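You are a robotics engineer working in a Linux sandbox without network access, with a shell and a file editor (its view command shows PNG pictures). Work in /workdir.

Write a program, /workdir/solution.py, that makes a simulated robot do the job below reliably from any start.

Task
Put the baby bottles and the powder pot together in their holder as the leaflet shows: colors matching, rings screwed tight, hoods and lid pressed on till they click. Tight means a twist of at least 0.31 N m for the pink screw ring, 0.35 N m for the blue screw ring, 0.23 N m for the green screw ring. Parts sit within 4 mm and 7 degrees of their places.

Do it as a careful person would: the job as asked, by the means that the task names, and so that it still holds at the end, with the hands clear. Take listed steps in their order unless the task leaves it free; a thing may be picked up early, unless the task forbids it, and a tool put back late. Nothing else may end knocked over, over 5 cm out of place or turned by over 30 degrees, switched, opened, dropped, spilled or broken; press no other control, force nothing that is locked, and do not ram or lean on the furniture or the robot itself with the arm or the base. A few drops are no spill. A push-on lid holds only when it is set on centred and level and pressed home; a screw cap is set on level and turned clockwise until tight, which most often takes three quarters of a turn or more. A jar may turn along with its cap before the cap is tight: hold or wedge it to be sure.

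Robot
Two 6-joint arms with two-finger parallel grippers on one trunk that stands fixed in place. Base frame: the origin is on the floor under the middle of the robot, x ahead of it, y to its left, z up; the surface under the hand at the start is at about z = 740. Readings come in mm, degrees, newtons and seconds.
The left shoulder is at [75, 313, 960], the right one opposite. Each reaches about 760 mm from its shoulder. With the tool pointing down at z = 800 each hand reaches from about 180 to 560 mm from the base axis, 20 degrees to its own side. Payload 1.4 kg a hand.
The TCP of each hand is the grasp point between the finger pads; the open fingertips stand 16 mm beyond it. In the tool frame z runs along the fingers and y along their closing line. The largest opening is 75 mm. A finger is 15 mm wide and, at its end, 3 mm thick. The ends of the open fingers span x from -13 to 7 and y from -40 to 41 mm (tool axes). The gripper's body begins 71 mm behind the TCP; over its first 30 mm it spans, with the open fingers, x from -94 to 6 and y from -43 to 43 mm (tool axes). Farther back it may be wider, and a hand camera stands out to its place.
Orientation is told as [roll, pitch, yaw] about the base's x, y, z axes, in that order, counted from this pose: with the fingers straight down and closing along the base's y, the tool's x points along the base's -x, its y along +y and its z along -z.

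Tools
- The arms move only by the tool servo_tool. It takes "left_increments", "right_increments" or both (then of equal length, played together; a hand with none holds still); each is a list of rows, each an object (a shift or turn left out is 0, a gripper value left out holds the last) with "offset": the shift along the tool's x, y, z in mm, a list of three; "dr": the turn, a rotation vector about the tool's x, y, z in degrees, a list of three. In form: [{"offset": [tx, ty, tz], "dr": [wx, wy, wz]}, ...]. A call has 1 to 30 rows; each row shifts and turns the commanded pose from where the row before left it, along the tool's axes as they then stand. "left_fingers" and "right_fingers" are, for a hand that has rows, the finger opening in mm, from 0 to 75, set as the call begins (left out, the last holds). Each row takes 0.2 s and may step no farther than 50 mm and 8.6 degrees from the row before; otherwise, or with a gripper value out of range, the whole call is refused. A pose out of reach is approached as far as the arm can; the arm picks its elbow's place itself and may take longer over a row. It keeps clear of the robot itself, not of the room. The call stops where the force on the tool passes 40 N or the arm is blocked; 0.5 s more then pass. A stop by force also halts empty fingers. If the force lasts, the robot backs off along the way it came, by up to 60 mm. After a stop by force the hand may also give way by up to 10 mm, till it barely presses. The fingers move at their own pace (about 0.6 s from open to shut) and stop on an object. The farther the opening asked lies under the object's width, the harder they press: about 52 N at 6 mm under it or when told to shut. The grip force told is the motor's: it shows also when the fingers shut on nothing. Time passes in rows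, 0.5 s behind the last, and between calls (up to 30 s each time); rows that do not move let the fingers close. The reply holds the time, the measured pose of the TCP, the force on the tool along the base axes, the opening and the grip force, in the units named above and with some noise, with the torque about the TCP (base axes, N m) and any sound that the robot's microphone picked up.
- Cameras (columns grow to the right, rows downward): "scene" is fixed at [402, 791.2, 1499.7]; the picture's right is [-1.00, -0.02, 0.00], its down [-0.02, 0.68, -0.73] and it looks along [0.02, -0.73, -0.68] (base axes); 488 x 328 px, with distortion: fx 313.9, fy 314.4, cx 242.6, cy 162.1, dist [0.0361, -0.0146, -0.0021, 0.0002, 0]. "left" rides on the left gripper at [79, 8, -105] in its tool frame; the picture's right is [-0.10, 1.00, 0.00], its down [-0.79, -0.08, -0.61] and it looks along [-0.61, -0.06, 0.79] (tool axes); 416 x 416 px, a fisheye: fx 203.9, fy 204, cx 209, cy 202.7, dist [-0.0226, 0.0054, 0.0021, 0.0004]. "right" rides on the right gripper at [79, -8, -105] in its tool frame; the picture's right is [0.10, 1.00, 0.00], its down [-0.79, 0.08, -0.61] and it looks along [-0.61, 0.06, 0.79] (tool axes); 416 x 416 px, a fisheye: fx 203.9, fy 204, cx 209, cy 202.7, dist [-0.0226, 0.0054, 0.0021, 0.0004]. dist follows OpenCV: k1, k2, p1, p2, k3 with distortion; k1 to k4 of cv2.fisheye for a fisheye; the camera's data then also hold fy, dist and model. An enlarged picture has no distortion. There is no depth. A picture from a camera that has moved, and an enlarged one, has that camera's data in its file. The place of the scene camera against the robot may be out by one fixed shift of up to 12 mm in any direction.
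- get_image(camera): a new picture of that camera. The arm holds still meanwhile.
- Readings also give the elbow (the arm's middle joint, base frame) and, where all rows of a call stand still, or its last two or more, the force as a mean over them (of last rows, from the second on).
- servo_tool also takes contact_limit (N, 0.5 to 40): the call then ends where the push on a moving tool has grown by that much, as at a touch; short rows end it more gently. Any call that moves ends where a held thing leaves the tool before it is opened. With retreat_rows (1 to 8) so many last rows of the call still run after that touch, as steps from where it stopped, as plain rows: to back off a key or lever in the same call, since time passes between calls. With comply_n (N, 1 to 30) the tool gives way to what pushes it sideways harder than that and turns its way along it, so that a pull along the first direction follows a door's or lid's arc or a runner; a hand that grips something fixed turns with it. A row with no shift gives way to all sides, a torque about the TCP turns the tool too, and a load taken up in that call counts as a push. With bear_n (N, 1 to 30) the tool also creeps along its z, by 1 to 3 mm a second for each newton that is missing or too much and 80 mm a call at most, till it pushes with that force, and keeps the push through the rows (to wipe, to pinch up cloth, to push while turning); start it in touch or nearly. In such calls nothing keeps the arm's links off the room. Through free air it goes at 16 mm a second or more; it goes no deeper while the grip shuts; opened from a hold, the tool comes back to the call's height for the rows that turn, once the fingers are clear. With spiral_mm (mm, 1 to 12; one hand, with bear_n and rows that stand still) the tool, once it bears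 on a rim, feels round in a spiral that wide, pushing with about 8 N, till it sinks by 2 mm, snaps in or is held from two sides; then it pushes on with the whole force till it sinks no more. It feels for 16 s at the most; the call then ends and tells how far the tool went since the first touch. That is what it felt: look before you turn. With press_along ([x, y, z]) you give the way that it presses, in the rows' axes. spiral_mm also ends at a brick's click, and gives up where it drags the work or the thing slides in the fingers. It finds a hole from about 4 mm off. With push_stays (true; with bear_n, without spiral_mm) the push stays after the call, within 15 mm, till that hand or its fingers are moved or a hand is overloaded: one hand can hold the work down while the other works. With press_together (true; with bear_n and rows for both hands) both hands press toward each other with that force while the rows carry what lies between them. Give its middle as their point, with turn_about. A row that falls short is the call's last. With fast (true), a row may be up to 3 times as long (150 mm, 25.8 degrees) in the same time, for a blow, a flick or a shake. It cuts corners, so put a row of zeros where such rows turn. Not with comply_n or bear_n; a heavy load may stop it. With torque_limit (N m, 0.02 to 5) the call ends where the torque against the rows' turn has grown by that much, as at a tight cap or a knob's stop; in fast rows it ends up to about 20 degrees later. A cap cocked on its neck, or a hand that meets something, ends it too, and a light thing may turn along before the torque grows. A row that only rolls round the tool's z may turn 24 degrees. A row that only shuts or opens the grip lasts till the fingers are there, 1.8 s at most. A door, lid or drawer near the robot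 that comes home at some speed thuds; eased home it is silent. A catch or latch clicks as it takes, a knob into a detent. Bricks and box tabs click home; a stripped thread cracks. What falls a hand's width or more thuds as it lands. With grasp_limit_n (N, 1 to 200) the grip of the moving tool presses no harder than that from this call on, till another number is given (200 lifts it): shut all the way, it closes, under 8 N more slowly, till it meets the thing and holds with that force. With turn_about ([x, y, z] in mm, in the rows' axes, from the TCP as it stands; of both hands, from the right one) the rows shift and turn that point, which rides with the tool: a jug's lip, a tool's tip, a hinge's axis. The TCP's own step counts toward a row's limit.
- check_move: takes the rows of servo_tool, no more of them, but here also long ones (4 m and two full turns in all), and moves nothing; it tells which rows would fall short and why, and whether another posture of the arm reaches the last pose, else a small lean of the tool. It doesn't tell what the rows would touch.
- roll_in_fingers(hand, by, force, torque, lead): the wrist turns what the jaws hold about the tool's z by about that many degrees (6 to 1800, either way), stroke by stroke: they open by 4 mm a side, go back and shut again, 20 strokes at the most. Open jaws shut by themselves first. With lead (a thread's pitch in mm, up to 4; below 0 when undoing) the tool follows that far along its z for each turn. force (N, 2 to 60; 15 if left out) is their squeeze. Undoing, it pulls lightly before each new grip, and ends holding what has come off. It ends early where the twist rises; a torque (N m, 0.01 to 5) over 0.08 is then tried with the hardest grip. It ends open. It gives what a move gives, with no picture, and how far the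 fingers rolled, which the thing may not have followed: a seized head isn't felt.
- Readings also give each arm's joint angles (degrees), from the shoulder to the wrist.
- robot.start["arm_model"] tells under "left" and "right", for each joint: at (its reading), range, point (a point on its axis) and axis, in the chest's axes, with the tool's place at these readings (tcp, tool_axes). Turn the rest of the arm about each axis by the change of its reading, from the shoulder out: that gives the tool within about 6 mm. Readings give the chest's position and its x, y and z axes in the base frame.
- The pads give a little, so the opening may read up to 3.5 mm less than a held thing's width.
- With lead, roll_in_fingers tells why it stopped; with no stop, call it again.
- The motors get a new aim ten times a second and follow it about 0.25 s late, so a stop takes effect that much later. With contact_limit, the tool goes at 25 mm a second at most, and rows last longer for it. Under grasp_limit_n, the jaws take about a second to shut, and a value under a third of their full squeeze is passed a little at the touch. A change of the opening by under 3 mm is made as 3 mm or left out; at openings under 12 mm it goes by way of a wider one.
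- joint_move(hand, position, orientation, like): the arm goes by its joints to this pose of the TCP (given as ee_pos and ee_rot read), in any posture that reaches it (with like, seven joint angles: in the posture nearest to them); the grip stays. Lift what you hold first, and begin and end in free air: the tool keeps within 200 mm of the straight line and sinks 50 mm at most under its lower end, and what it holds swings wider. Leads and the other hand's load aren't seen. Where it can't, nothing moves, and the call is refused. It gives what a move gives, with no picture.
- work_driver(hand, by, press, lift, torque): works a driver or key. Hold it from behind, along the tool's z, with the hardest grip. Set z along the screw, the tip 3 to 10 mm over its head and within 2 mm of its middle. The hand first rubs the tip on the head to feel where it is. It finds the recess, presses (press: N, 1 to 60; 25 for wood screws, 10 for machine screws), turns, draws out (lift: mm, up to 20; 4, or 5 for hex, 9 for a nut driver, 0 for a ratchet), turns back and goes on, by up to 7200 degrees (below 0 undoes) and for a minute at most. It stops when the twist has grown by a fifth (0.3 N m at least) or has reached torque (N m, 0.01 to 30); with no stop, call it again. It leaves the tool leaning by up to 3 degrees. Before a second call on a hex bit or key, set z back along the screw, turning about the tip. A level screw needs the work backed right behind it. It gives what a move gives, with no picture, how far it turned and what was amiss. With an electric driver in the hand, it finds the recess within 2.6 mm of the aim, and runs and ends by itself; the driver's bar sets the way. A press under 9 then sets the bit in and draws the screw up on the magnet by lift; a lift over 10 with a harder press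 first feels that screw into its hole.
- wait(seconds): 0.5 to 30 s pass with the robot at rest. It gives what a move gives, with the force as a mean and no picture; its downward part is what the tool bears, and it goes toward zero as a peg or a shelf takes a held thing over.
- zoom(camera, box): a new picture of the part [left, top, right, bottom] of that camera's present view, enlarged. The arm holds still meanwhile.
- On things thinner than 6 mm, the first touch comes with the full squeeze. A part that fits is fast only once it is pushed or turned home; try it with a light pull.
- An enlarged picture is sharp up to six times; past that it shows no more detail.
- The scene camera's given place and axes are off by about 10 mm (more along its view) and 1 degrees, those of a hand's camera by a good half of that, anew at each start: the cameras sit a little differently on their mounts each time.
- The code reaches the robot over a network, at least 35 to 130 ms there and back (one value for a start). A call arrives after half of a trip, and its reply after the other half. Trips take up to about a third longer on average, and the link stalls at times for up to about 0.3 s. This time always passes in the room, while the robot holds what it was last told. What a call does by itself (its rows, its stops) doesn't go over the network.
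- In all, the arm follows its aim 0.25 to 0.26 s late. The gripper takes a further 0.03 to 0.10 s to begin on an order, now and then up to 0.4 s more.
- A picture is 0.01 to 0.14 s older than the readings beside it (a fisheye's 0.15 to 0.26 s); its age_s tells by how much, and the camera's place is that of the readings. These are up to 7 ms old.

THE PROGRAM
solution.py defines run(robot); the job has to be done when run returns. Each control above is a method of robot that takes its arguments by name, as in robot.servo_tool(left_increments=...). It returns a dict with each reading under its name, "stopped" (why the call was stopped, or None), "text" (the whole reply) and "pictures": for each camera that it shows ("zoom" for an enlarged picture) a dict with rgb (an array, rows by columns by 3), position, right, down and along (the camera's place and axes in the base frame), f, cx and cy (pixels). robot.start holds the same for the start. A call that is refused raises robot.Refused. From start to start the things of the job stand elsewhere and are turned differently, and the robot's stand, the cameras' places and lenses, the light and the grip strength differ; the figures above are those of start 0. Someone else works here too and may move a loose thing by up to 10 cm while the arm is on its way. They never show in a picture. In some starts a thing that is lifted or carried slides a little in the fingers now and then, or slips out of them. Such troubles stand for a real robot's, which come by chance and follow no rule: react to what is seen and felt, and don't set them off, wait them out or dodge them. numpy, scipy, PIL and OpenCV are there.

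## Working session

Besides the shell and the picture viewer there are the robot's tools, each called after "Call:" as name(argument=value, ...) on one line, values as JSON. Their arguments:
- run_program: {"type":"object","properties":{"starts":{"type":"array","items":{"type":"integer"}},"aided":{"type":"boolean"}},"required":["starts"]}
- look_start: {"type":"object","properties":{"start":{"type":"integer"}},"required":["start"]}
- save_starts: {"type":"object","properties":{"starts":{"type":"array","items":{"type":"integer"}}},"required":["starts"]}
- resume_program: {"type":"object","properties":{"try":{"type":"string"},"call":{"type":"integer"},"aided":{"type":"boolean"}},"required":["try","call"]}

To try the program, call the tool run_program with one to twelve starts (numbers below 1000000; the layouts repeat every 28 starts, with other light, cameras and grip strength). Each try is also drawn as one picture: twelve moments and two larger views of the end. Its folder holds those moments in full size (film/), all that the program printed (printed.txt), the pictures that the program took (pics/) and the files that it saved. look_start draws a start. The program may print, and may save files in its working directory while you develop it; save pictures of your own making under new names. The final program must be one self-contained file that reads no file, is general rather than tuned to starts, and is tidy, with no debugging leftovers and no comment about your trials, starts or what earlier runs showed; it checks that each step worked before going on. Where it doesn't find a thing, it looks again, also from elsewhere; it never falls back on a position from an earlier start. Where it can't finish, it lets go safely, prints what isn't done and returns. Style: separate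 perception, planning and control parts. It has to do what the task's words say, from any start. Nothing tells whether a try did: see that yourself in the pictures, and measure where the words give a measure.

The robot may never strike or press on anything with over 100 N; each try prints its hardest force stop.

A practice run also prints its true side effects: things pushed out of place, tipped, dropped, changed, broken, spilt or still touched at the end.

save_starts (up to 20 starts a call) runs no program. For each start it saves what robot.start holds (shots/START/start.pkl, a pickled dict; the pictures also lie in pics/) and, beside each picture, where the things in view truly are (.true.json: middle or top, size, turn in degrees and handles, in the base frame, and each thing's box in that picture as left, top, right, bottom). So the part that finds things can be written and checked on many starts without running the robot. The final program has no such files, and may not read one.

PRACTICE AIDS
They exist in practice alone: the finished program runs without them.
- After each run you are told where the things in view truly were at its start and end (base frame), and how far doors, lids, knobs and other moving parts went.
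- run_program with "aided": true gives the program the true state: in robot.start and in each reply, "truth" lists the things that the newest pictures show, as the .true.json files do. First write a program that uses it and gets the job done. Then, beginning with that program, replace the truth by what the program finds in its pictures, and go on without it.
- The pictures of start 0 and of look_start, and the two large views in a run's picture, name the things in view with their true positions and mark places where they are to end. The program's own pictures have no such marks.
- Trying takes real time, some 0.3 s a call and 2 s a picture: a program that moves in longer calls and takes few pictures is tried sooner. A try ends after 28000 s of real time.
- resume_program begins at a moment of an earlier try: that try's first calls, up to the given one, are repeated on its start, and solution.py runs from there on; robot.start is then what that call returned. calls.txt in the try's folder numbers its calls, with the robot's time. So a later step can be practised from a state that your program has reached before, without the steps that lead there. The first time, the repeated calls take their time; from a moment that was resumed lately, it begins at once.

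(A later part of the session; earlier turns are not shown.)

```bash
cd /workdir; cat src/a_geometry.py src/b_models.py
```

```text
"""Assembles a baby bottle set in its holder with two soft-jointed arms.

Sections: geometry, models, perception, planning, control and the job itself.
Lengths are in mm, angles in degrees, poses are 4 x 4 matrices in the base frame.
"""
import itertools
from collections import Counter
from dataclasses import dataclass

import cv2
import numpy as np
from scipy import ndimage
from scipy.linalg import block_diag
from scipy.optimize import least_squares
from scipy.spatial import ConvexHull
from scipy.spatial.transform import Rotation

# =============================================================================
# Geometry
# =============================================================================

X, Y, Z = np.eye(3)
TABLE = 740.0
SIDE = {"left": 1, "right": -1}
DOWN = np.diag([-1.0, 1.0, -1.0])

UPPER_ARM = 264.0
FOREARM = np.array([245.0, 0.0, 60.0])
WRIST_LINK = 74.0
WRIST_TO_TCP = np.array([44.0, 0.0, 166.3])
JOINT_MIN = np.array([-148.0, -88.0, 14.0, -88.0, 2.0, -118.0])
JOINT_MAX = np.array([173.0, 118.0, 175.0, 88.0, 178.0, 118.0])


def unit(v):
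    v = np.asarray(v, float)
    return v / np.maximum(np.linalg.norm(v, axis=-1, keepdims=True), 1e-12)


def length(v):
    return np.linalg.norm(v, axis=-1)


def wrap(angle):
    return (angle + 180.0) % 360.0 - 180.0


def heading(v):
    return np.degrees(np.arctan2(v[..., 1], v[..., 0]))


def direction(angle):
    a = np.radians(angle)
    return np.stack([np.cos(a), np.sin(a), 0.0 * a], -1)


def angle_between(a, b):
    return np.degrees(np.arccos(np.clip(np.sum(unit(a) * unit(b), -1), -1, 1)))


def flat(v):
    return np.asarray(v, float) * [1.0, 1.0, 0.0]


def ramp(x, low, high):
    return np.clip((x - low) / (high - low), 0.0, 1.0)


def about(axis, angle):
    """Rotations about the coordinate axis 0, 1 or 2; the angle may be an array."""
    a = np.radians(np.asarray(angle, float))
    i, j = (axis + 1) % 3, (axis + 2) % 3
    m = np.zeros(a.shape + (3, 3))
    m[..., axis, axis] = 1.0
    m[..., i, i] = m[..., j, j] = np.cos(a)
    m[..., j, i] = np.sin(a)
    m[..., i, j] = -np.sin(a)
    return m


def turn(vector):
    return Rotation.from_rotvec(vector, degrees=True).as_matrix()


def turn_vector(matrix):
    return Rotation.from_matrix(matrix).as_rotvec(degrees=True)


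def align(a, b):
    """The smallest rotation that takes direction a to direction b."""
    return turn(unit(np.cross(a, b) + [1e-10, 0, 0]) * angle_between(a, b)[..., None])


def pose(position=(0.0, 0.0, 0.0), rotation=np.eye(3)):
    position, rotation = np.asarray(position, float), np.asarray(rotation, float)
    t = np.zeros(np.broadcast_shapes(position.shape[:-1], rotation.shape[:-2]) + (4, 4))
    t[..., :3, :3], t[..., :3, 3], t[..., 3, 3] = rotation, position, 1.0
    return t


def rotated(rotation, v):
    return np.einsum("...ij,...j->...i", rotation, v)


def inverse(t):
    back = np.swapaxes(t[..., :3, :3], -1, -2)
    return pose(-rotated(back, t[..., :3, 3]), back)


def apply(t, points):
    """One point or a list of points, moved by one pose or by each of several."""
    points = np.asarray(points, float)
    moved = points @ np.swapaxes(t[..., :3, :3], -1, -2)
    return moved + (t[..., :3, 3] if points.ndim == 1 else t[..., None, :3, 3])


def shifted(t, offset):
    return pose(t[..., :3, 3] + offset, t[..., :3, :3])


def turned(t, rotation, centre):
    return pose(centre + rotated(rotation, t[..., :3, 3] - centre), rotation @ t[..., :3, :3])


def blend(a, b, share):
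    """Poses on the straight way from a to b."""
    share = np.asarray(share, float)[..., None]
    swing = turn_vector(a[:3, :3].T @ b[:3, :3])
    return pose(a[:3, 3] + share * (b[:3, 3] - a[:3, 3]), a[:3, :3] @ turn(share * swing))


def tool_rotation(yaw, lean):
    """Fingers closing level; a positive lean swings them away from the camera's side."""
    return about(2, yaw) @ about(1, -np.asarray(lean, float)) @ DOWN


def arm_base(hand):
    return np.array([60.0, 300.0 * SIDE[hand], 960.0])


def arm_chain(hand, q):
    """Tool pose, joint origins and joint axes for one or many sets of joint angles."""
    s, q = SIDE[hand], np.asarray(q, float)
    r1 = about(2, -s * q[..., 0])
    r2 = r1 @ about(1, q[..., 1])
    r3 = r2 @ about(1, q[..., 2] - 90)
    r4 = r3 @ about(1, q[..., 3] - 90)
    r5 = r4 @ about(0, s * (q[..., 4] - 90))
    tool = r5 @ about(2, s * q[..., 5]) @ DOWN
    shoulder = arm_base(hand) + 20.0 * r1[..., 0]
    elbow = shoulder + UPPER_ARM * r2[..., 2]
    knuckle = elbow + r3 @ FOREARM
    wrist = knuckle - WRIST_LINK * r4[..., 2]
    origins = np.stack([arm_base(hand) + 0 * wrist, shoulder, elbow, knuckle, wrist, wrist], -2)
    pitch = r1[..., 1]
    axes = np.stack([-s * r1[..., 2], pitch, pitch, pitch, s * r4[..., 0], s * r5[..., 2]], -2)
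    return pose(wrist + tool @ WRIST_TO_TCP, tool), origins, axes


def forward(hand, q):
    return arm_chain(hand, q)[0]


def inverse_kinematics(hand, t):
    """Joint angles for one or many tool poses; NaN where the arm is too short."""
    s, r = SIDE[hand], t[..., :3, :3]
    wrist = t[..., :3, 3] - r @ WRIST_TO_TCP - arm_base(hand)
    azimuth = heading(wrist)
    local = about(2, -azimuth) @ r
    pitch = np.degrees(np.arctan2(local[..., 0, 2], local[..., 2, 2])) % 360
    swing = np.degrees(np.arcsin(np.clip(local[..., 1, 2], -1, 1)))
    roll = heading((about(0, -swing) @ about(1, 180 - pitch) @ local @ DOWN)[..., 0])
    out = length(wrist[..., :2]) - 20.0 - WRIST_LINK * np.sin(np.radians(pitch))
    up = wrist[..., 2] - WRIST_LINK * np.cos(np.radians(pitch))
    fore = length(FOREARM)
    cosine = (out ** 2 + up ** 2 - UPPER_ARM ** 2 - fore ** 2) / (2 * UPPER_ARM * fore)
    bend = np.arccos(np.where(np.abs(cosine) <= 1, cosine, np.nan))
    q2 = np.degrees(np.arctan2(out, up) - np.arctan2(fore * np.sin(bend), UPPER_ARM + fore * cosine))
    q3 = np.degrees(bend + np.arctan2(FOREARM[2], FOREARM[0]))
    return np.stack([-s * azimuth, q2, q3, pitch - q2 - q3, 90 + s * swing, s * roll], -1)


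def joint_room(q):
    """Degrees left to the nearest joint limit; negative where the pose is out of reach."""
    return np.nan_to_num(np.minimum(q - JOINT_MIN, JOINT_MAX - q).min(-1), nan=-99.0)


def jacobian(hand, q, point=None):
    """Shift of a point on the tool and turn of the tool, per degree of each joint."""
    tool, origins, axes = arm_chain(hand, q)
    point = tool[:3, 3] if point is None else point
    return np.vstack([np.radians(1.0) * np.cross(axes, point - origins).T, axes.T])


def gravity_load(hand, q):
    """Rough torque in N m that the arm's own weight puts on each joint."""
    tool, origins, axes = arm_chain(hand, q)
    o = np.moveaxis(origins, -2, 0)
    masses = [((o[1] + o[2]) / 2, 1.4), ((o[2] + o[3]) / 2, 1.0), (o[3], 0.45), (o[4], 0.4),
              (apply(tool, [-44.0, 0.0, -100.0]), 0.8)]
    load = np.zeros(np.shape(q))
    for link, (centre, mass) in enumerate(masses, 2):
        moment = np.cross(centre[..., None, :] - origins, -9.81e-3 * mass * Z)
        load[..., :link] += np.sum(moment * axes, -1)[..., :link]
    return load


# =============================================================================
# Models of the parts and of the gripper
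# =============================================================================

def box(xs, ys, zs):
    return list(itertools.product(xs, ys, zs))


def along(corners, spacing):
    """Points about evenly spread along a polyline, with its direction at each."""
    corners = np.asarray(corners, float)
    points, tangents = [], []
    for a, b in zip(corners, corners[1:]):
        count = max(1, int(round(length(b - a) / spacing)))
        points.append(a + np.outer((np.arange(count) + 0.5) / count, b - a))
        tangents.append(np.tile(unit(b - a), (count, 1)))
    return np.vstack(points), np.vstack(tangents)


class Shape:
    """A body of revolution. Its profile runs (radius, height) from the bottom, round the outside.

    painted lists the profile's segments that bear the part's colour (all, if left out), faint those on which it
    only shows from close by. The largest patch of that colour has its middle at the height mark and shows an area
    of about patch mm2; vivid tells how saturated it looks. bulk is the profile of what else must not be touched.
    """
    HALO = 50

    def __init__(self, profile, patch, mark, painted=None, faint=(), centre=None, bulk=(), vivid=1.0):
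        self.profile = np.array(profile, float)
        self.start, self.end = self.profile[:-1], self.profile[1:]
        step = unit(self.end - self.start)
        self.normal = np.c_[step[:, 1], -step[:, 0]]
        count = len(self.start)
        self.painted = np.isin(np.arange(count), range(count) if painted is None else painted)
        self.faint = np.isin(np.arange(count), faint)
        self.radius, self.height = self.profile.max(0)
        self.middle, self.span = self.height / 2 * Z, np.hypot(self.radius, self.height / 2)
        self.patch, self.mark, self.vivid = patch, mark * Z, vivid
        self.centre = (self.height / 2 if centre is None else centre) * Z
        rim = np.vstack([along(line, 0.5)[0] for line in (profile, bulk) if len(line)])
        widths = np.full(int(self.height) + 2 * self.HALO, -1.0)
        np.maximum.at(widths, np.round(rim[:, 1]).astype(int) + self.HALO, rim[:, 0])
        self.reach = widths.max()
        self.distances = ndimage.distance_transform_edt(np.arange(self.reach + self.HALO) > widths[:, None] + 0.5)
        levels = np.flatnonzero(widths >= 0)
        levels = np.unique(np.r_[levels[::15], levels[-1], np.flatnonzero(widths == self.reach)[[0, -1]]])
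        self.skin = np.vstack([widths[z] * direction(np.arange(0, 360, 30)) + (z - self.HALO) * Z for z in levels])

    def distance(self, points):
        """About how far points in the shape's own frame lie from it."""
        z, r = points[..., 2] + self.HALO + 0.5, np.hypot(points[..., 0], points[..., 1]) + 0.5
        near_z, near_r = np.clip(z, 0, len(self.distances) - 1), np.minimum(r, self.distances.shape[1] - 1)
        return self.distances[near_z.astype(int), near_r.astype(int)] + np.maximum(np.abs(z - near_z), r - near_r)

    def hit(self, eye, rays):
        """For each ray from the eye: its multiple at the first hit (inf if none) and the segment."""
        (r0, z0), (r1, z1) = self.start.T, self.end.T
        level = z0 == z1
        slope = (r1 - r0) / np.where(level, 1.0, z1 - z0)
        rise = np.where(np.abs(rays[:, 2:]) < 1e-9, 1e-9, rays[:, 2:])
        at_eye = r0 + slope * (eye[2] - z0)
        a = np.sum(rays[:, :2] ** 2, 1)[:, None] - (slope * rise) ** 2
        b = (rays[:, :2] @ eye[:2])[:, None] - slope * rise * at_eye
        c = eye[:2] @ eye[:2] - at_eye ** 2
        root = np.sqrt(np.where(b * b - a * c >= 0, b * b - a * c, np.nan))
        a = np.where(np.abs(a) < 1e-12, 1e-12, a)
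        t = np.stack([(-b - root) / a, (-b + root) / a])
        z = eye[2] + t * rise
        t = np.where((t > 0) & ((z - z0) * (z - z1) <= 0), t, np.inf).min(0)
        plane = (z0 - eye[2]) / rise
        r = np.hypot(eye[0] + plane * rays[:, :1], eye[1] + plane * rays[:, 1:2])
        t = np.where(level, np.where((plane > 0) & ((r - r0) * (r - r1) <= 0), plane, np.inf), t)
        return t.min(1), t.argmin(1)

    def edges(self, eye, spacing):
        """Points and tangents of the rims and outlines that may show from the eye."""
        points, tangents = [], []
        for i in range(1, len(self.start)):
            r, z = self.profile[i]
            before, after = self.normal[i - 1], self.normal[i]
            ring = direction(np.linspace(0, 360, int(np.clip(6.3 * r / spacing, 8, 90)), endpoint=False))
            rim = r * ring + z * Z
            sight = eye - rim
            faces = [n[0] * np.sum(ring * sight, 1) + n[1] * sight[:, 2] > 0 for n in (before, after)]
            marked = before @ after < 0.75 or self.painted[i - 1] != self.painted[i]
            shows = (faces[0] != faces[1]) | (faces[0] & marked)
            points.append(rim[shows])
            tangents.append(np.cross(Z, ring[shows]))
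        for a, b, n in zip(self.start, self.end, self.normal):
            if n[0] < 0.05:
                continue
            cosine = (n[0] * a[0] + n[1] * (a[1] - eye[2])) / (n[0] * max(length(eye[:2]), 1e-6))
            count = int(min(length(b - a) / spacing, 30))
            if abs(cosine) < 1 and count:
                r, z = (a + np.outer((np.arange(count) + 0.5) / count, b - a)).T
                for sign in (-1, 1):
                    out = direction(heading(eye) + sign * np.degrees(np.arccos(cosine)))
                    points.append(np.outer(r, out) + np.outer(z, Z))
                    tangents.append(np.tile(unit((b - a)[0] * out + (b - a)[1] * Z), (count, 1)))
        return np.vstack(points), np.vstack(tangents)


SHAPES = {
    "bottle": Shape([(0, 0), (24.2, 0), (25.6, 1.5), (25.6, 11.5), (25.8, 18.5), (25.6, 70.2), (25.8, 81.5),
                     (25.6, 84), (17.6, 98), (17.6, 112), (15.6, 112), (15.6, 98), (0, 98)],
                    560, 76, painted=[3, 5], centre=80, bulk=[(26, 0), (26, 92)], vivid=0.6),
    "pot": Shape([(0, 0), (24.5, 0), (26, 1.5), (26, 52), (21.8, 52), (21.8, 61), (18.6, 61), (18.6, 52),
                  (0, 52)], 3200, 32, centre=50),
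    "vent": Shape([(0, 0), (3.6, 0), (3.6, 81), (10.5, 81), (14.3, 84), (14.3, 87), (17.5, 87), (17.5, 90),
                   (9, 90), (9, 100), (0, 100)], 1050, 72, centre=88),
    "teat": Shape([(0, 0), (17.5, 0), (17.5, 2.5), (13.4, 2.5), (13.4, 12), (12.4, 15.7), (10, 19.5), (7, 23),
                   (5.5, 27), (5.1, 28.5), (5.6, 31.5), (3.5, 36), (0, 36)],
                  700, 11, painted=range(3, 12), faint=range(3), centre=8),
    "ring": Shape([(19, 0), (26, 0), (26, 13.3), (21.9, 13.3), (21.9, 21.5), (14.3, 21.5), (14.3, 13.3),
                   (19, 13.3), (19, 0)], 1900, 11, centre=15),
    "hood": Shape([(0, 0), (26, 0), (25.4, 41), (23, 43), (12, 44.5), (0, 45)], 3000, 23, centre=30),
    "lid": Shape([(0, 0), (26, 0), (26, 11), (25, 12), (0, 12)], 2200, 6),
    "well": Shape([(27.4, 0), (32.2, 0), (32.2, 26), (30.2, 26), (27.4, 23.5), (27.4, 0)], 2200, 13, centre=20,
                  bulk=[(50, -8), (50, 0)]),
}
PLATE = 8.0
WELL_PITCH = 80.0
WELL_ORDER = ("pink", "blue", "green", "yellow")
WELL_OFFSETS = WELL_PITCH * (np.arange(4) - 1.5)
BOTTLE_COLOURS = WELL_ORDER[:3]
# The leaflet's order, and how high over its well's floor each part ends.
SEATS = {"pot": 0.0, "bottle": 0.0, "vent": 27.0, "teat": 117.0, "ring": 101.3, "lid": 52.0, "hood": 114.6}
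STEPS = list(SEATS)
STACKS = {**dict.fromkeys(BOTTLE_COLOURS, ("bottle", "vent", "teat", "ring", "hood")), "yellow": ("pot", "lid")}
KIT = ([("well", colour) for colour in WELL_ORDER]
       + [(kind, colour) for kind in ("bottle", "ring", "hood") for colour in BOTTLE_COLOURS]
       + [("pot", "cream"), ("lid", "yellow")] + 3 * [("vent", "teal"), ("teat", "amber")])


@dataclass(eq=False)
class Part:
    """A thing of the set. Its pose's z runs along its axis; well is the one that it sits in, once it does."""
    kind: str
    colour: str
    pose: np.ndarray
    well: "Part" = None

    @property
    def shape(self):
        return SHAPES[self.kind]

    @property
    def foot(self):
        return self.pose[:3, 3]

    @property
    def centre(self):
        return apply(self.pose, self.shape.centre)

    @property
    def axis(self):
        return self.pose[:3, 2]

    @property
    def skin(self):
        return apply(self.pose, self.shape.skin)

    @property
    def name(self):
        return f"{self.colour} {self.kind}"

    @property
    def loose(self):
        return self.kind != "well" and self.well is None

    @property
    def frame(self):
        """The pose with its y level, and upright if it nearly is. A well keeps its x along the holder."""
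        if self.axis[2] > 0.97:
            return pose(self.centre - self.shape.centre, about(2, heading(self.pose[:3, 0]) * (self.kind == "well")))
        return pose(self.foot, about(2, heading(self.axis)) @ about(1, angle_between(self.axis, Z)))

    def at(self, place, fixed=False):
        """A copy at another pose; a fixed one doesn't count as loose."""
        return Part(self.kind, self.colour, place, self.well or (self if fixed else None))

    def seated(self, well):
        return Part(self.kind, self.colour, pose(well.foot + SEATS[self.kind] * Z), well)

    def suits(self, well):
        return self.kind in STACKS[well.colour] and self.colour in (well.colour, "cream", "teal", "amber")


class Block:
    """A convex body, given by its corners."""

    def __init__(self, corners):
        self.middle = np.mean(corners, 0)
        self.span = length(corners - self.middle).max()
        self.planes = np.unique(ConvexHull(corners).equations.round(6), axis=0)

    def hit(self, eye, rays):
        toward = rays @ self.planes[:, :3].T
        t = -(self.planes[:, :3] @ eye + self.planes[:, 3]) / np.where(np.abs(toward) < 1e-9, 1e-9, toward)
        enter, leave = np.where(toward < 0, t, -np.inf).max(1), np.where(toward >= 0, t, np.inf).min(1)
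        return np.where((enter < leave) & (enter > 0), enter, np.inf), np.zeros(len(rays), int)


# One finger in tool axes, with y counted outward from its pad. The edges are those that its camera sees.
FINGER_EDGES = ([(-45.3, 1.9, -30), (-35.1, 1.2, -19), (-25, 0.5, -8), (-17.8, 0, 0), (-13.4, 0, 5), (-7.9, 0, 12)],
                [(7.5, 0.5, 13), (7.5, 2, 13)],
                [(7.5, 2.5, 11), (7.7, 3.5, 4), (7.4, 5, -3), (7.4, 6.7, -13), (8.3, 12, -28), (8.2, 18.3, -43)])
FINGER_PIECES = (box([-8, 8], [-0.3, 3], [14]) + box([-30, 8], [-0.3, 7.2], [-13]),
                 box([-30, 8], [0, 7.2], [-13]) + box([-96, 9], [1, 28], [-58, -72]) + box([-96], [1, 12], [-46]))
PALM = (Block(box([-96, 10], [-48, 48], [-103, -62])), Block(box([-75, -12], [-32, 32], [-230, -100])))
FINGERTIP = 15.0
WIDEST = 75.0


def finger_points(points, opening):
    """Points of one finger as they lie on both fingers at an opening."""
    shifted_out = np.asarray(points, float) + opening / 2 * Y
    return np.vstack([shifted_out, shifted_out * [1, -1, 1]])


def gripper_blocks(opening):
    pieces = [half for piece in FINGER_PIECES for half in np.split(finger_points(piece, opening), 2)]
    return [Block(piece) for piece in pieces] + list(PALM)


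# Sections of a finger as (z, lowest x, thickness).
FINGER_SECTIONS = ((FINGERTIP, -7, 2.5), (7, -12, 3), (-2, -19, 5), (-11, -28, 6.5), (-20, -36, 9), (-30, -45, 12),
                   (-35, -62, 14), (-40, -79, 17), (-46, -96, 20), (-58, -96, 28))


def gripper_balls(hand, opening):
    """Middles (tool axes) and radii of balls that together stand for the fingers, palm, wrist and camera."""
    finger = [(x, y, z) for z, low, thickness in FINGER_SECTIONS
              for x in np.linspace(low, 8, int((8 - low) / 13) + 2) for y in (0, thickness)]
    palm = box(np.linspace(-86, 0, 6), np.linspace(-38, 38, 5), [-72, -93])
    wrist = box([-44], [0], [-125, -166, -200])
    camera = [(x, 8 * SIDE[hand], -126) for x in (15, 35, 55)] + [(82, 8 * SIDE[hand], -122)]
    radii = 2 * len(finger) * [0] + len(palm) * [11] + len(wrist) * [38] + [14, 14, 14, 18]
    return np.vstack([finger_points(finger, opening), palm, wrist, camera]), np.array(radii, float)
```

```bash
cd /workdir; cat src/c_vision.py; cat exp/z_log.py; cat exp/zz.py
```

```text
# =============================================================================
# Perception: pictures, colours and the fitting of shapes
# =============================================================================

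# Hue and its tolerance, and the saturations at which a colour begins and ends. They are measured in
# log-chroma about grey, after the table's wood has been brought to its usual tint.
WOOD_TINT = np.array([0.19, -0.30])
COLOURS = {"pink": (14, 30, 0.24, 9), "blue": (143, 22, 0.25, 9), "teal": (191, 20, 0.28, 9),
           "green": (232, 22, 0.28, 9), "yellow": (283, 14, 0.62, 9), "amber": (298, 11, 0.53, 0.95)}
SHAPE_ERROR = 0.12


def log_chroma(rgb):
    logs = np.log(rgb + 4.0)
    return np.stack([logs[..., 0] - logs[..., 1], logs[..., 2] - logs[..., 1]], -1)


def sample(image, pixels):
    pixels = np.asarray(pixels, np.float32)
    rows = pixels.reshape(len(pixels), -1, 2)
    values = cv2.remap(image, rows[..., 0], rows[..., 1], cv2.INTER_LINEAR, borderMode=cv2.BORDER_REPLICATE)
    return values.reshape(pixels.shape[:-1] + image.shape[2:])


def occluded(eye, points, bodies):
    """Which points lie behind one of the bodies, given with their poses."""
    covered, rays = np.zeros(len(points), bool), unit(points - eye)
    for body, place in bodies:
        local = inverse(place)
        own_eye = apply(local, eye)
        near = ~covered & (length(np.cross(rays @ place[:3, :3], body.middle - own_eye)) < body.span)
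        if near.any():
            covered[near] = body.hit(own_eye, apply(local, points[near]) - own_eye)[0] < 0.997
    return covered


class Lens:
    def __init__(self, data):
        self.focal = np.array([data["f"], data.get("fy", data["f"])], float)
        self.middle = np.array([data["cx"], data["cy"]], float)
        self.fisheye = data.get("model") == "fisheye"
        self.dist = np.array(data["dist"][:4], float) if self.fisheye else np.zeros(4)
        self.size = np.array(data["rgb"].shape[1::-1], float)

    def bent(self, angle):
        return angle * (1 + np.polyval(self.dist[::-1], angle ** 2) * angle ** 2)

    def project(self, v):
        if self.fisheye:
            plane = unit(v[..., :2]) * self.bent(np.arctan2(length(v[..., :2]), v[..., 2]))[..., None]
        else:
            plane = v[..., :2] / np.maximum(v[..., 2:], 1e-3)
        return plane * self.focal + self.middle

    def rays(self, pixels):
        plane = (np.asarray(pixels, float) - self.middle) / self.focal
        if not self.fisheye:
            return unit(np.concatenate([plane, np.ones_like(plane[..., :1])], -1))
        angle = seen = length(plane)[..., None]
        for _ in range(4):
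            angle = angle + seen - self.bent(angle)
        return np.concatenate([unit(plane) * np.sin(angle), np.cos(angle)], -1)

    def covers(self, pixels, margin=3.0):
        inside = np.all((pixels >= margin) & (pixels <= self.size - 1 - margin), -1)
        return inside & (length(pixels - self.middle) < 222 - margin) if self.fisheye else inside


class Picture:
    """A hand camera's picture with its lens, its colour maps and the arm's state when it was taken."""

    def __init__(self, data, arm):
        self.lens, self.model, self.q, self.slack = Lens(data), arm.model, arm.q, arm.slack
        self.rgb = cv2.GaussianBlur(data["rgb"].astype(np.float32), (0, 0), 0.7)
        self.opening, self.gripper = arm.opening, gripper_blocks(arm.opening)
        self.maps = {}
        self.locate()

    def locate(self):
        self.tool = self.model.tool(self.q, self.slack)
        self.camera = self.tool @ self.model.mount
        self.eye = self.camera[:3, 3]

    def pixel_size(self, point):
        return length(point - self.eye) / self.lens.focal[0]

    def pixels(self, points):
        return self.lens.project(apply(inverse(self.camera), points))

    def rays(self, pixels):
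        return self.lens.rays(pixels) @ self.camera[:3, :3].T

    def on_level(self, pixels, z):
        rays = self.rays(pixels)
        return self.eye + rays * ((z - self.eye[2]) / np.minimum(rays[..., 2:], -1e-3))

    def paint(self, part):
        return self.colour(part.colour, part.shape.vivid)

    def painted(self, shape):
        return shape.painted if self.lens.fisheye else shape.painted | shape.faint

    def colour(self, name, vivid=1.0):
        """How much each pixel looks like the colour, from 0 to 1."""
        if (name, vivid) not in self.maps:
            chroma = log_chroma(self.rgb) - self.model.tint + WOOD_TINT
            strength, light = length(chroma), self.rgb.max(-1)
            if name == "wood":
                match = ramp(length(chroma - WOOD_TINT), 0.15, 0.08)
            elif name == "cream":
                match = ramp(length(chroma - 0.45 * WOOD_TINT), 0.16, 0.08) * ramp(light, 55, 75)
            elif name == "grey":
                match = ramp(strength, 0.4, 0.25)
            else:
                hue, spread, low, high = COLOURS[name]
                match = ramp(np.abs(wrap(heading(chroma) - hue)), 1.4 * spread, 0.7 * spread)
                match *= ramp(strength / vivid - low, -0.09, 0.09) * ramp(strength - high, 0.09, -0.09)
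                match *= ramp(light, 25, 45)
            self.maps[name, vivid] = match.astype(np.float32)
        return self.maps[name, vivid]

    def hidden(self, points, others=()):
        """Which points lie behind the gripper or behind one of the given parts."""
        return occluded(self.eye, points, [(b, self.tool) for b in self.gripper] + [(p.shape, p.pose) for p in others])

    def grid(self, step):
        columns, rows = (np.arange(step / 2 - 0.5, size, step) for size in self.lens.size)
        return np.stack(np.meshgrid(columns, rows), -1)

    def open_view(self, parts=()):
        """A mask of the pixels that show neither the gripper nor one of the parts."""
        pixels = self.grid(4)
        blocked = self.hidden(self.eye + 900.0 * self.rays(pixels.reshape(-1, 2))).reshape(pixels.shape[:2])
        blocked = ndimage.binary_dilation(blocked | ~self.lens.covers(pixels)).astype(np.uint8)
        blocked = cv2.resize(blocked, self.rgb.shape[1::-1], interpolation=cv2.INTER_NEAREST)
        for part in parts:
            if self.sees(part.centre, -30):
                hull = cv2.convexHull(np.round(self.pixels(part.skin)).astype(np.int32))
                cv2.fillConvexPoly(blocked, hull, 1)
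                cv2.polylines(blocked, [hull], True, 1, int(8 / self.pixel_size(part.centre)) + 1)
        return blocked == 0

    def sees(self, point, margin=3.0):
        return (point - self.eye) @ self.camera[:3, 2] > 10 and self.lens.covers(self.pixels(point), margin)


@dataclass
class Outline:
    """Edge points of a part as a picture should show them."""
    points: np.ndarray
    pixels: np.ndarray
    normals: np.ndarray
    coloured: np.ndarray
    share: float


@dataclass
class Fit:
    """The motion that lays parts on a picture, how well their edges then agree and how much of them shows."""
    motion: np.ndarray
    quality: float = 0.0
    share: float = 0.0


def outline(picture, part, others=()):
    """The visible edges; the normal of a colour edge points away from the colour."""
    shape, local = part.shape, np.linalg.inv(part.pose)
    eye = apply(local, picture.eye)
    points, tangents = shape.edges(eye, max(2.5 * picture.pixel_size(part.centre), 1.6))
    world = apply(part.pose, points)
    pixels = picture.pixels(world)
    normals = unit(picture.pixels(apply(part.pose, points + 0.1 * tangents)) - pixels)[:, ::-1] * [1, -1]
    sight = points - eye
    reach, _ = shape.hit(eye, sight * (1 - 1.0 / length(sight))[:, None])
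    paint, face = [], []
    for sign in (-1, 1):
        t, segment = shape.hit(eye, picture.rays(pixels + 1.6 * sign * normals) @ local[:3, :3].T)
        paint.append(np.isfinite(t) & picture.painted(shape)[segment])
        face.append(np.where(np.isfinite(t), segment, -1))
    normals[paint[1] & ~paint[0]] *= -1
    own = (reach > 1) & (face[0] != face[1])
    shown = own & picture.lens.covers(pixels)
    shown[shown] = ~picture.hidden(world[shown], others)
    return Outline(world[shown], pixels[shown], normals[shown], (paint[0] != paint[1])[shown],
                   shown.sum() / max(own.sum(), 1))


def best_shift(picture, edges, reach):
    """The shift in the picture that best lays the colour edges of (part, outline) pairs on the colours' borders."""
    step = max(1.0, reach / 14)
    line = np.arange(-reach, reach + 0.01, step)
    shifts = np.stack(np.meshgrid(line, line), -1).reshape(-1, 1, 2)
    pick = slice(None, None, sum(edge.coloured.sum() for _, edge in edges) // 100 + 1)
    scores = []
    for part, edge in edges:
        if edge.coloured.any():
            pixels, gap = edge.pixels[edge.coloured][pick], max(1.5, step) * edge.normals[edge.coloured][pick]
            match = picture.paint(part)
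            scores.append(sample(match, shifts + pixels - gap) - sample(match, shifts + pixels + gap))
    return shifts[np.argmax(np.hstack(scores).mean(1) - 0.05 * length(shifts[:, 0]) / reach), 0]


def find_edges(picture, part, edge, reach):
    """For each model point: how far along its normal the picture's edge lies, and how clear it is."""
    offsets = np.arange(-np.ceil(reach) - 2.5, np.ceil(reach) + 2.6, 0.5)
    line = edge.pixels[:, None] + offsets[:, None] * edge.normals[:, None]
    rgb, match = sample(picture.rgb, line), sample(picture.paint(part), line)
    change = length(rgb[:, 6:-4] - rgb[:, 4:-6]) / (rgb.mean((1, 2))[:, None] + 15)
    border = np.clip(match[:, :-10] - match[:, 10:], 0, 1)
    offsets = offsets[5:-5]
    gate = np.where(edge.coloured[:, None], 0.15 + border, 1.0)
    score = np.sqrt(change) * gate * np.exp(-0.5 * (offsets / (1.2 * reach)) ** 2)
    score[:, 1:-1] *= (change[:, 1:-1] >= change[:, :-2]) & (change[:, 1:-1] >= change[:, 2:])
    best = score[:, 1:-1].argmax(1) + 1
    rows = np.arange(len(best))
    before, peak, after = (change[rows, best + k] for k in (-1, 0, 1))
    fine = np.clip(0.5 * (before - after) / np.minimum(before - 2 * peak + after, -1e-6), -1, 1)
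    clear = ramp(peak, 0.015, 0.06) * (score[rows, best] > 0)
    trust = np.where(edge.coloured, 0.2 + 0.8 * ramp(border[rows, best], 0, 0.5), 0.5)
    return offsets[best] + 0.5 * fine, clear * trust


def fit_parts(picture, parts, search, spread, tilt=0.0, others=(), axes=np.eye(3), pivot=None):
    """Fits parts, as one rigid body, to the picture's edges, from a guess that is off by up to search mm.

    spread and tilt tell how far the body may shift along each of the axes and turn about them, at the pivot.
    """
    doubts = (np.maximum(np.broadcast_to(v, 3), 1e-3) for v in (spread, tilt))
    prior = block_diag(*(axes @ np.diag(doubt ** -2.0) @ axes.T for doubt in doubts))
    pivot = np.mean([part.centre for part in parts], 0) if pivot is None else pivot
    pixel = picture.pixel_size(pivot)
    state, rough = np.zeros(6), 0.0 if picture.lens.fisheye else SHAPE_ERROR / pixel

    def motion():
        return shifted(turned(pose(), turn(state[3:]), pivot), state[:3])

    def visible_edges():
        now = [part.at(motion() @ part.pose) for part in parts]
        edges = [(part, outline(picture, part, [*others, *(p for p in now if p is not part)])) for part in now]
        return [(part, edge) for part, edge in edges if len(edge.points)]

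    edges = visible_edges()
    if search > 2.5 * pixel and sum(edge.coloured.sum() for _, edge in edges) >= 8:
        wanted = picture.rays(picture.pixels(pivot) + best_shift(picture, edges, search / pixel))
        across = (np.eye(3) - np.outer(wanted, wanted)) / 0.05
        state[:3] = np.linalg.solve(across + prior[:3, :3], across @ (picture.eye - pivot))
    for reach in np.geomspace(max(3.0, min(search, 3.5) / pixel), 2.0, 5):
        edges = visible_edges()
        if sum(len(edge.points) for _, edge in edges) < 12:
            return Fit(pose())
        found = [find_edges(picture, part, edge, reach) for part, edge in edges]
        offset, clear = (np.concatenate(column) for column in zip(*found))
        points, pixels, normals, coloured = (np.concatenate([getattr(edge, key) for _, edge in edges])
                                             for key in ("points", "pixels", "normals", "coloured"))
        slope = np.stack([np.sum((picture.pixels(points + 0.1 * a) - pixels) * normals, 1) / 0.1
                          for a in np.eye(3)], 1)
        slope, step = np.c_[slope, np.radians(1.0) * np.cross(points - pivot - state[:3], slope)], np.zeros(6)
        for width in (reach, 0.6 * reach, 0.4 * reach, 0.4 * reach):
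            miss = offset - slope @ step
            weight = clear / (1 + (miss / width) ** 2) ** 2 / len(clear) / (0.5 ** 2 / min(len(clear), 60) + rough ** 2)
            normal = slope.T @ (weight[:, None] * slope)
            step = np.linalg.solve(normal + prior, slope.T @ (weight * offset) - prior @ state)
        state += step
    close = np.abs(offset - slope @ step) < max(0.8, 0.4 / pixel)
    judged = coloured if coloured.sum() >= 8 else np.ones(len(close), bool)
    return Fit(motion(), float(np.mean((clear * close)[judged])), max(edge.share for _, edge in edges))


def overlap(picture, part, others=()):
    """How well the colour fills the part's painted faces, and only those, from 0 to 1."""
    shape, local = part.shape, np.linalg.inv(part.pose)
    corners = picture.pixels(apply(part.pose, box([-shape.radius, shape.radius], [-shape.radius, shape.radius],
                                                  [0, shape.height])))
    lines = np.linspace(corners.min(0) - 2, corners.max(0) + 2, 40 if shape.height > 90 else 26)
    pixels = np.stack(np.meshgrid(*lines.T), -1).reshape(-1, 2)
    rays = picture.rays(pixels)
    t, segment = shape.hit(apply(local, picture.eye), rays @ local[:3, :3].T)
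    on = np.isfinite(t)
    points = picture.eye + rays * np.where(on, t - 0.5, length(part.centre - picture.eye) + 60)[:, None]
    shown = picture.lens.covers(pixels) & ~picture.hidden(points, others)
    painted = on & picture.painted(shape)[segment]
    if (painted & shown).sum() < 6:
        return 0.0
    match = sample(picture.paint(part), pixels[:, None])[:, 0] * shown
    stray = match[~painted] * np.where(on[~painted], 0.3, 1.0)
    return float(match[painted].sum() / ((painted & shown).sum() + stray.sum()))


# ---------------------------------------------------------------- development log
import pickle, time as _time, functools, traceback, os, copy
np.set_printoptions(precision=1, suppress=True, linewidth=220)
_LOG = open('log.txt', 'w'); _PICS = open('looks.pkl', 'wb'); _S = dict(calls=0, job=None, depth=0, pics=0, truth=None)
def log(*a):
    j = _S['job']; t = j.body.reply['time'] if j else 0
    print('%6.1f #%d' % (t, _S['calls']), '  ' * _S['depth'], *a, file=_LOG, flush=True)
def _lean(T): return int(round(np.degrees(np.arcsin(-T[2, 0]))))
def _fmt(v):
    if isinstance(v, Part): return '%s@%s/%.0f' % (v.name, v.centre.round(1), angle_between(v.axis, Z))
    if isinstance(v, Arm): return v.hand[0].upper()
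    if isinstance(v, Carry): return 'Carry(%s %s%s lean %d -> %s %s lean %d cost %.1f)' % (v.hand, _fmt(v.part), '' if v.handling is HANDLING[v.part.kind] else ' SPARE', _lean(v.part.frame @ v.grasp), 'seat' if v.goal.well else 'rest', v.goal.centre.round(), _lean(v.end), v.cost)
    if isinstance(v, np.ndarray) and v.shape == (4, 4): return 'T%s yaw %d lean %d' % (v[:3, 3].round(1), heading(-v[:3, 0]), _lean(v))
    if isinstance(v, np.ndarray): return str(v.round(1)) if v.size < 7 else 'arr%s' % (v.shape,)
    if isinstance(v, (tuple, list)): return '(' + ', '.join(_fmt(x) for x in v[:5]) + ')'
    if isinstance(v, float): return '%.2f' % v
    if isinstance(v, Picture): return 'pic%d' % getattr(v, 'number', -1)
    if isinstance(v, Fit): return 'Fit q%.2f s%.2f' % (v.quality, v.share)
    if isinstance(v, Sighting): return 'Sight %.2f %s' % (v.score, _fmt(v.part))
    return str(v)[:60]
def _wrap(cls, name, after=None):
    f = getattr(cls, name)
    @functools.wraps(f)
    def g(self, *a, **k):
        log(name, *[_fmt(x) for x in a]); _S['depth'] += 1
        try: r = f(self, *a, **k)
        except Mishap as e: log('MISHAP', e); raise
        finally: _S['depth'] -= 1
        extra = after(self, *a) if after else ''
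        if r is not None or extra: log(' ', name, '->', _fmt(r), extra or '')
        return r
    setattr(cls, name, g)
def _true(point, n=1):
    T = _S['truth'] or []
    T = sorted(T, key=lambda t: length(np.array(t['centre']) - point))[:n]
    return ' '.join('[%s %s yaw %s tilt %s z%s]' % (t['name'], t['centre'], t['yaw'], t['tilt'], t['foot_top_z']) for t in T)
_call = Body.call
def _logged_call(self, control, ways=None, **k):
    r = _call(self, control, ways, **k); _S['calls'] += 1
    if r.get('truth'): _S['truth'] = r['truth']
    if control == 'servo_tool':
        special = {x: (np.round(v, 2) if x != 'press_along' else '') for x, v in k.items() if not x.endswith('increments')}
        for h in SIDE:
            if h + '_increments' in k and (r['stopped'] or r.get('heard') or set(special) - {'left_fingers', 'right_fingers'}):
                a = self.arms[h]
                log('.', h[0], len(k[h + '_increments']), ' '.join('%s=%s' % x for x in special.items()), _fmt(a.tool), 'F', r.get(h + '_mean force', r[h + '_ft_force']), 'M', r[h + '_ft_torque'], 'w', a.opening, r.get('heard') or '', (r['stopped'] or '')[:150],
                    {x: v for x, v in r.items() if not x.startswith(('left', 'right', 'chest')) and x not in ('stopped', 'text', 'time', 'truth', 'pictures', 'heard')} or '')
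    return r
Body.call = _logged_call
_pinit = Picture.__init__
def _logged_picture(self, data, arm):
    _pinit(self, data, arm); j = _S['job']; self.number = _S['pics']; _S['pics'] += 1
    d = dict(data); d['rgb'] = cv2.imencode('.png', data['rgb'])[1]
    parts = [(p.kind, p.colour, p.pose, j.parts.index(p.well) if p.well else None) for p in j.parts] if j else []
    pickle.dump(dict(n=self.number, data=d, hand=arm.hand, q=arm.q, slack=arm.slack, w=arm.opening, model=dict(arm.model.__dict__), parts=parts, truth=_S['truth'], held=j.parts.index(j.hold.part) if j and j.hold else None), _PICS); _PICS.flush()
Picture.__init__ = _logged_picture
def _wrapf(name, show):
    f = globals()[name]
    def g(*a, **k):
        r = f(*a, **k); s = show(r, *a)
        if s: log('~', name, s)
        return r
    globals()[name] = g
_wrapf('fit_tilted', lambda r, pic, part, *a: '%s %s d%s score %.2f %s' % (_fmt(pic), _fmt(r[0]), (r[0].centre - part.centre).round(1), r[1], _true(r[0].centre)))
_wrapf('judge', lambda r, pic, part, *a: not pic.lens.fisheye and '%s %s d%s %s' % (_fmt(pic), _fmt(r), (r.part.centre - part.centre).round(1), _true(r.part.centre)))
_wrapf('fit_parts', lambda r, pic, parts, *a: (len(parts) > 1 or parts[0].kind == 'well' or parts[0].well) and _S['job'] and _S['job'].planner and '%s %s %s d%s' % (_fmt(pic), [p.kind for p in parts], _fmt(r), (apply(r.motion, parts[-1].centre) - parts[-1].centre).round(1)))
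_review = review
def review(picture, parts, carried):
    before = [p.centre for p in parts]; gone = _review(picture, parts, carried)
    moved = ['%s %s' % (p.name, (p.centre - b).round()) for p, b in zip(parts, before) if length(p.centre - b) > 9]
    if moved or gone: log('~ review', _fmt(picture), 'moved', moved, 'gone', [p.name for p in gone])
    return gone
for _n in ('take_stock', 'look_round', 'take', 'relay', 'seat', 'sight_seat', 'press', 'tighten', 'screw', 'twist', 'press_home', 'let_go', 'lower_on'):
    _wrap(Job, _n)
_wrap(Job, 'look_at_held', lambda j, arm: 'inside %s axis %s' % (j.hold.inside[:3, 3].round(1), (100 * j.hold.inside[:3, 2]).round()))
_centre = Arm.centre
def _logged_centre(self, point, target, within):
    a = (target - apply(self.tool, point)).round(1); c = _S['calls']; _centre(self, point, target, within)
    log('centre', a, '->', (target - apply(self.tool, point)).round(1), _S['calls'] - c)
Arm.centre = _logged_centre
_step = Job.step
def _logged_step(self):
    state = {k: v for k, v in self.__dict__.items() if k not in ('body', 'arms')}
    arms = {h: {k: v for k, v in a.__dict__.items() if k != 'body'} for h, a in self.arms.items()}
    def plain(o):
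        return o
    if not os.path.exists('room.pkl'): pickle.dump(self.planner.room.__dict__, open('room.pkl', 'wb'))
    P = self.parts
    pickle.dump(dict(parts=[(p.kind, p.colour, p.pose, P.index(p.well) if p.well else None, p in self.fast, self.hops[p]) for p in P], front=self.planner.front,
                     failures=dict(self.failures), surveys=self.surveys, unsure=self.unsure, holder_set=self.holder_set,
                     arms={h: dict(model=dict(a.model.__dict__), lens=dict(a.lens.__dict__), q=a.q, slack=a.slack, droop=a.droop, trail=a.trail) for h, a in self.arms.items()}),
                open('state_%d.pkl' % _S['calls'], 'wb'))
    log('=== step, cpu %.0f' % _time.process_time())
    if STOP_AT and STOP_AT(self): return False
    return _step(self)
Job.step = _logged_step
STOP_AT = None; RESUME = None
def _resumed(robot, folder, call):
    st = pickle.load(open(f'{folder}/state_{call}.pkl', 'rb')); first = robot.start
    start = pickle.load(open('/workdir/shots/0/start.pkl', 'rb'))
    robot.start = dict(robot.wait(seconds=0.5), pictures=start['pictures']); job = Job(robot); _S['calls'] = call + 1
    for h, a in job.arms.items():
        d = st['arms'][h]; a.model.__dict__.update(d['model']); a.lens.__dict__.update(d['lens']); a.slack, a.droop, a.trail = d['slack'], d['droop'], d['trail']
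    job.parts[:] = [Part(*p[:3]) for p in st['parts']]
    for p, (_, _, _, w, fast, hops) in zip(job.parts, st['parts']):
        p.well = None if w is None else job.parts[w]; job.hops[p] = hops
        if fast: job.fast.add(p)
    room = Room.__new__(Room); room.__dict__ = pickle.load(open(f'{folder}/room.pkl', 'rb'))
    job.planner = Planner({h: a.model for h, a in job.arms.items()}, room, job.parts); job.planner.front = st['front']
    job.surveys, job.unsure, job.holder_set = st['surveys'], st['unsure'], st['holder_set']
    job.take_stock = lambda: None
    return job
def run(robot):
    job = _resumed(robot, *RESUME) if RESUME else Job(robot); _S['job'] = job
    try: job.assemble()
    except Mishap as mishap: print(f"Stopping: {mishap}")
    except Exception: traceback.print_exc(file=_LOG); _LOG.flush(); print(traceback.format_exc()[-900:])
    job.report(); print('time %.0f calls %d cpu %.0f' % (job.body.reply['time'], _S['calls'], _time.process_time()))

RESUME=('/workdir/runs/028_start20',493)
def yaws(job, arm, tag, colour='blue'):
    F, M = arm.body.reply.get(arm.hand+'_mean force', arm.reading('ft_force')), arm.reading('ft_torque')
    T=job.body.call('get_image',camera='scene')['truth']; d={t['name']:t for t in T}
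    r,b,H=d.get(colour+' screw ring'),d.get(colour+' baby bottle'),d.get('bottle holder')
    s = '%s T%s F%s M%s' % (tag, arm.tool[:3,3].round(1), F, M)
    if r and b: s+=' ring %s tilt %s/%s rel %s' % (r['centre'],r['tilt'],b['tilt'],(b['yaw']-r['yaw'])%360)
    if H: s+=' holder %s yaw %s tilt %s' % (H['centre'],H['yaw'],H['tilt'])
    print(s); log(s)
def experiment(job):
    ring=[p for p in job.parts if p.name=='blue ring'][0]
    hand, stroke = job.planner.stroke(ring); arm, handling = job.arms[hand], HANDLING["ring"]
    for trial,(force, leans, index) in enumerate(((25,(12,14,16,18),6),)):
        job.travel(arm, shifted(stroke[index], handling.lift * Z), handling.opening); job.glance(arm)
        seen, score = fit_tilted(arm.close_up([ring], 12), ring, job.planner.others(ring), 10.0, (10, 10, 1), 0.0)
        own = job.planner.stroke(ring,[hand])[1]; own = shifted(own, flat(seen.foot - ring.foot))
        arm.line(own[index], speed=14.0); arm.shut(59); yaws(job, arm, 'grip')
        axis = ring.well.pose[:3,1]*np.sign(ring.well.pose[0,1]); print('axis',axis, 'closing', arm.tool[:3,1])
        tool = arm.tool; foot, own_axis = (inverse(tool) @ ring.well.pose)[:3, 3], tool[2, :3]; done=0
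        arm.bear(force, 8*[pose()]); yaws(job, arm, 'press')
        for lean in leans:
            n=max(2,int((lean-done)/2)); step = turned(pose(), turn((lean-done) / n * axis @ arm.tool[:3, :3]), foot); done=lean
            arm.bear(force, n*[step]+2*[pose()]); yaws(job, arm, 'lean %d'%lean)
            step = turned(pose(), turn(-2.5 * own_axis), foot)
            st=arm.bear(force, 8*[step]+2*[pose()], torque_limit=0.55); yaws(job, arm, ' twist %s'%(st or '')[:70])
            if st: break
        arm.relax(); yaws(job, arm, 'relaxed')
        arm.line(turned(arm.tool, align(arm.tool[:3, :3] @ own_axis, Z), apply(arm.tool, foot)), speed=8.0); yaws(job, arm, 'back')
        arm.open(66); job.rise(arm,60); yaws(job, arm, 'free')
    return True
STOP_AT = experiment
```

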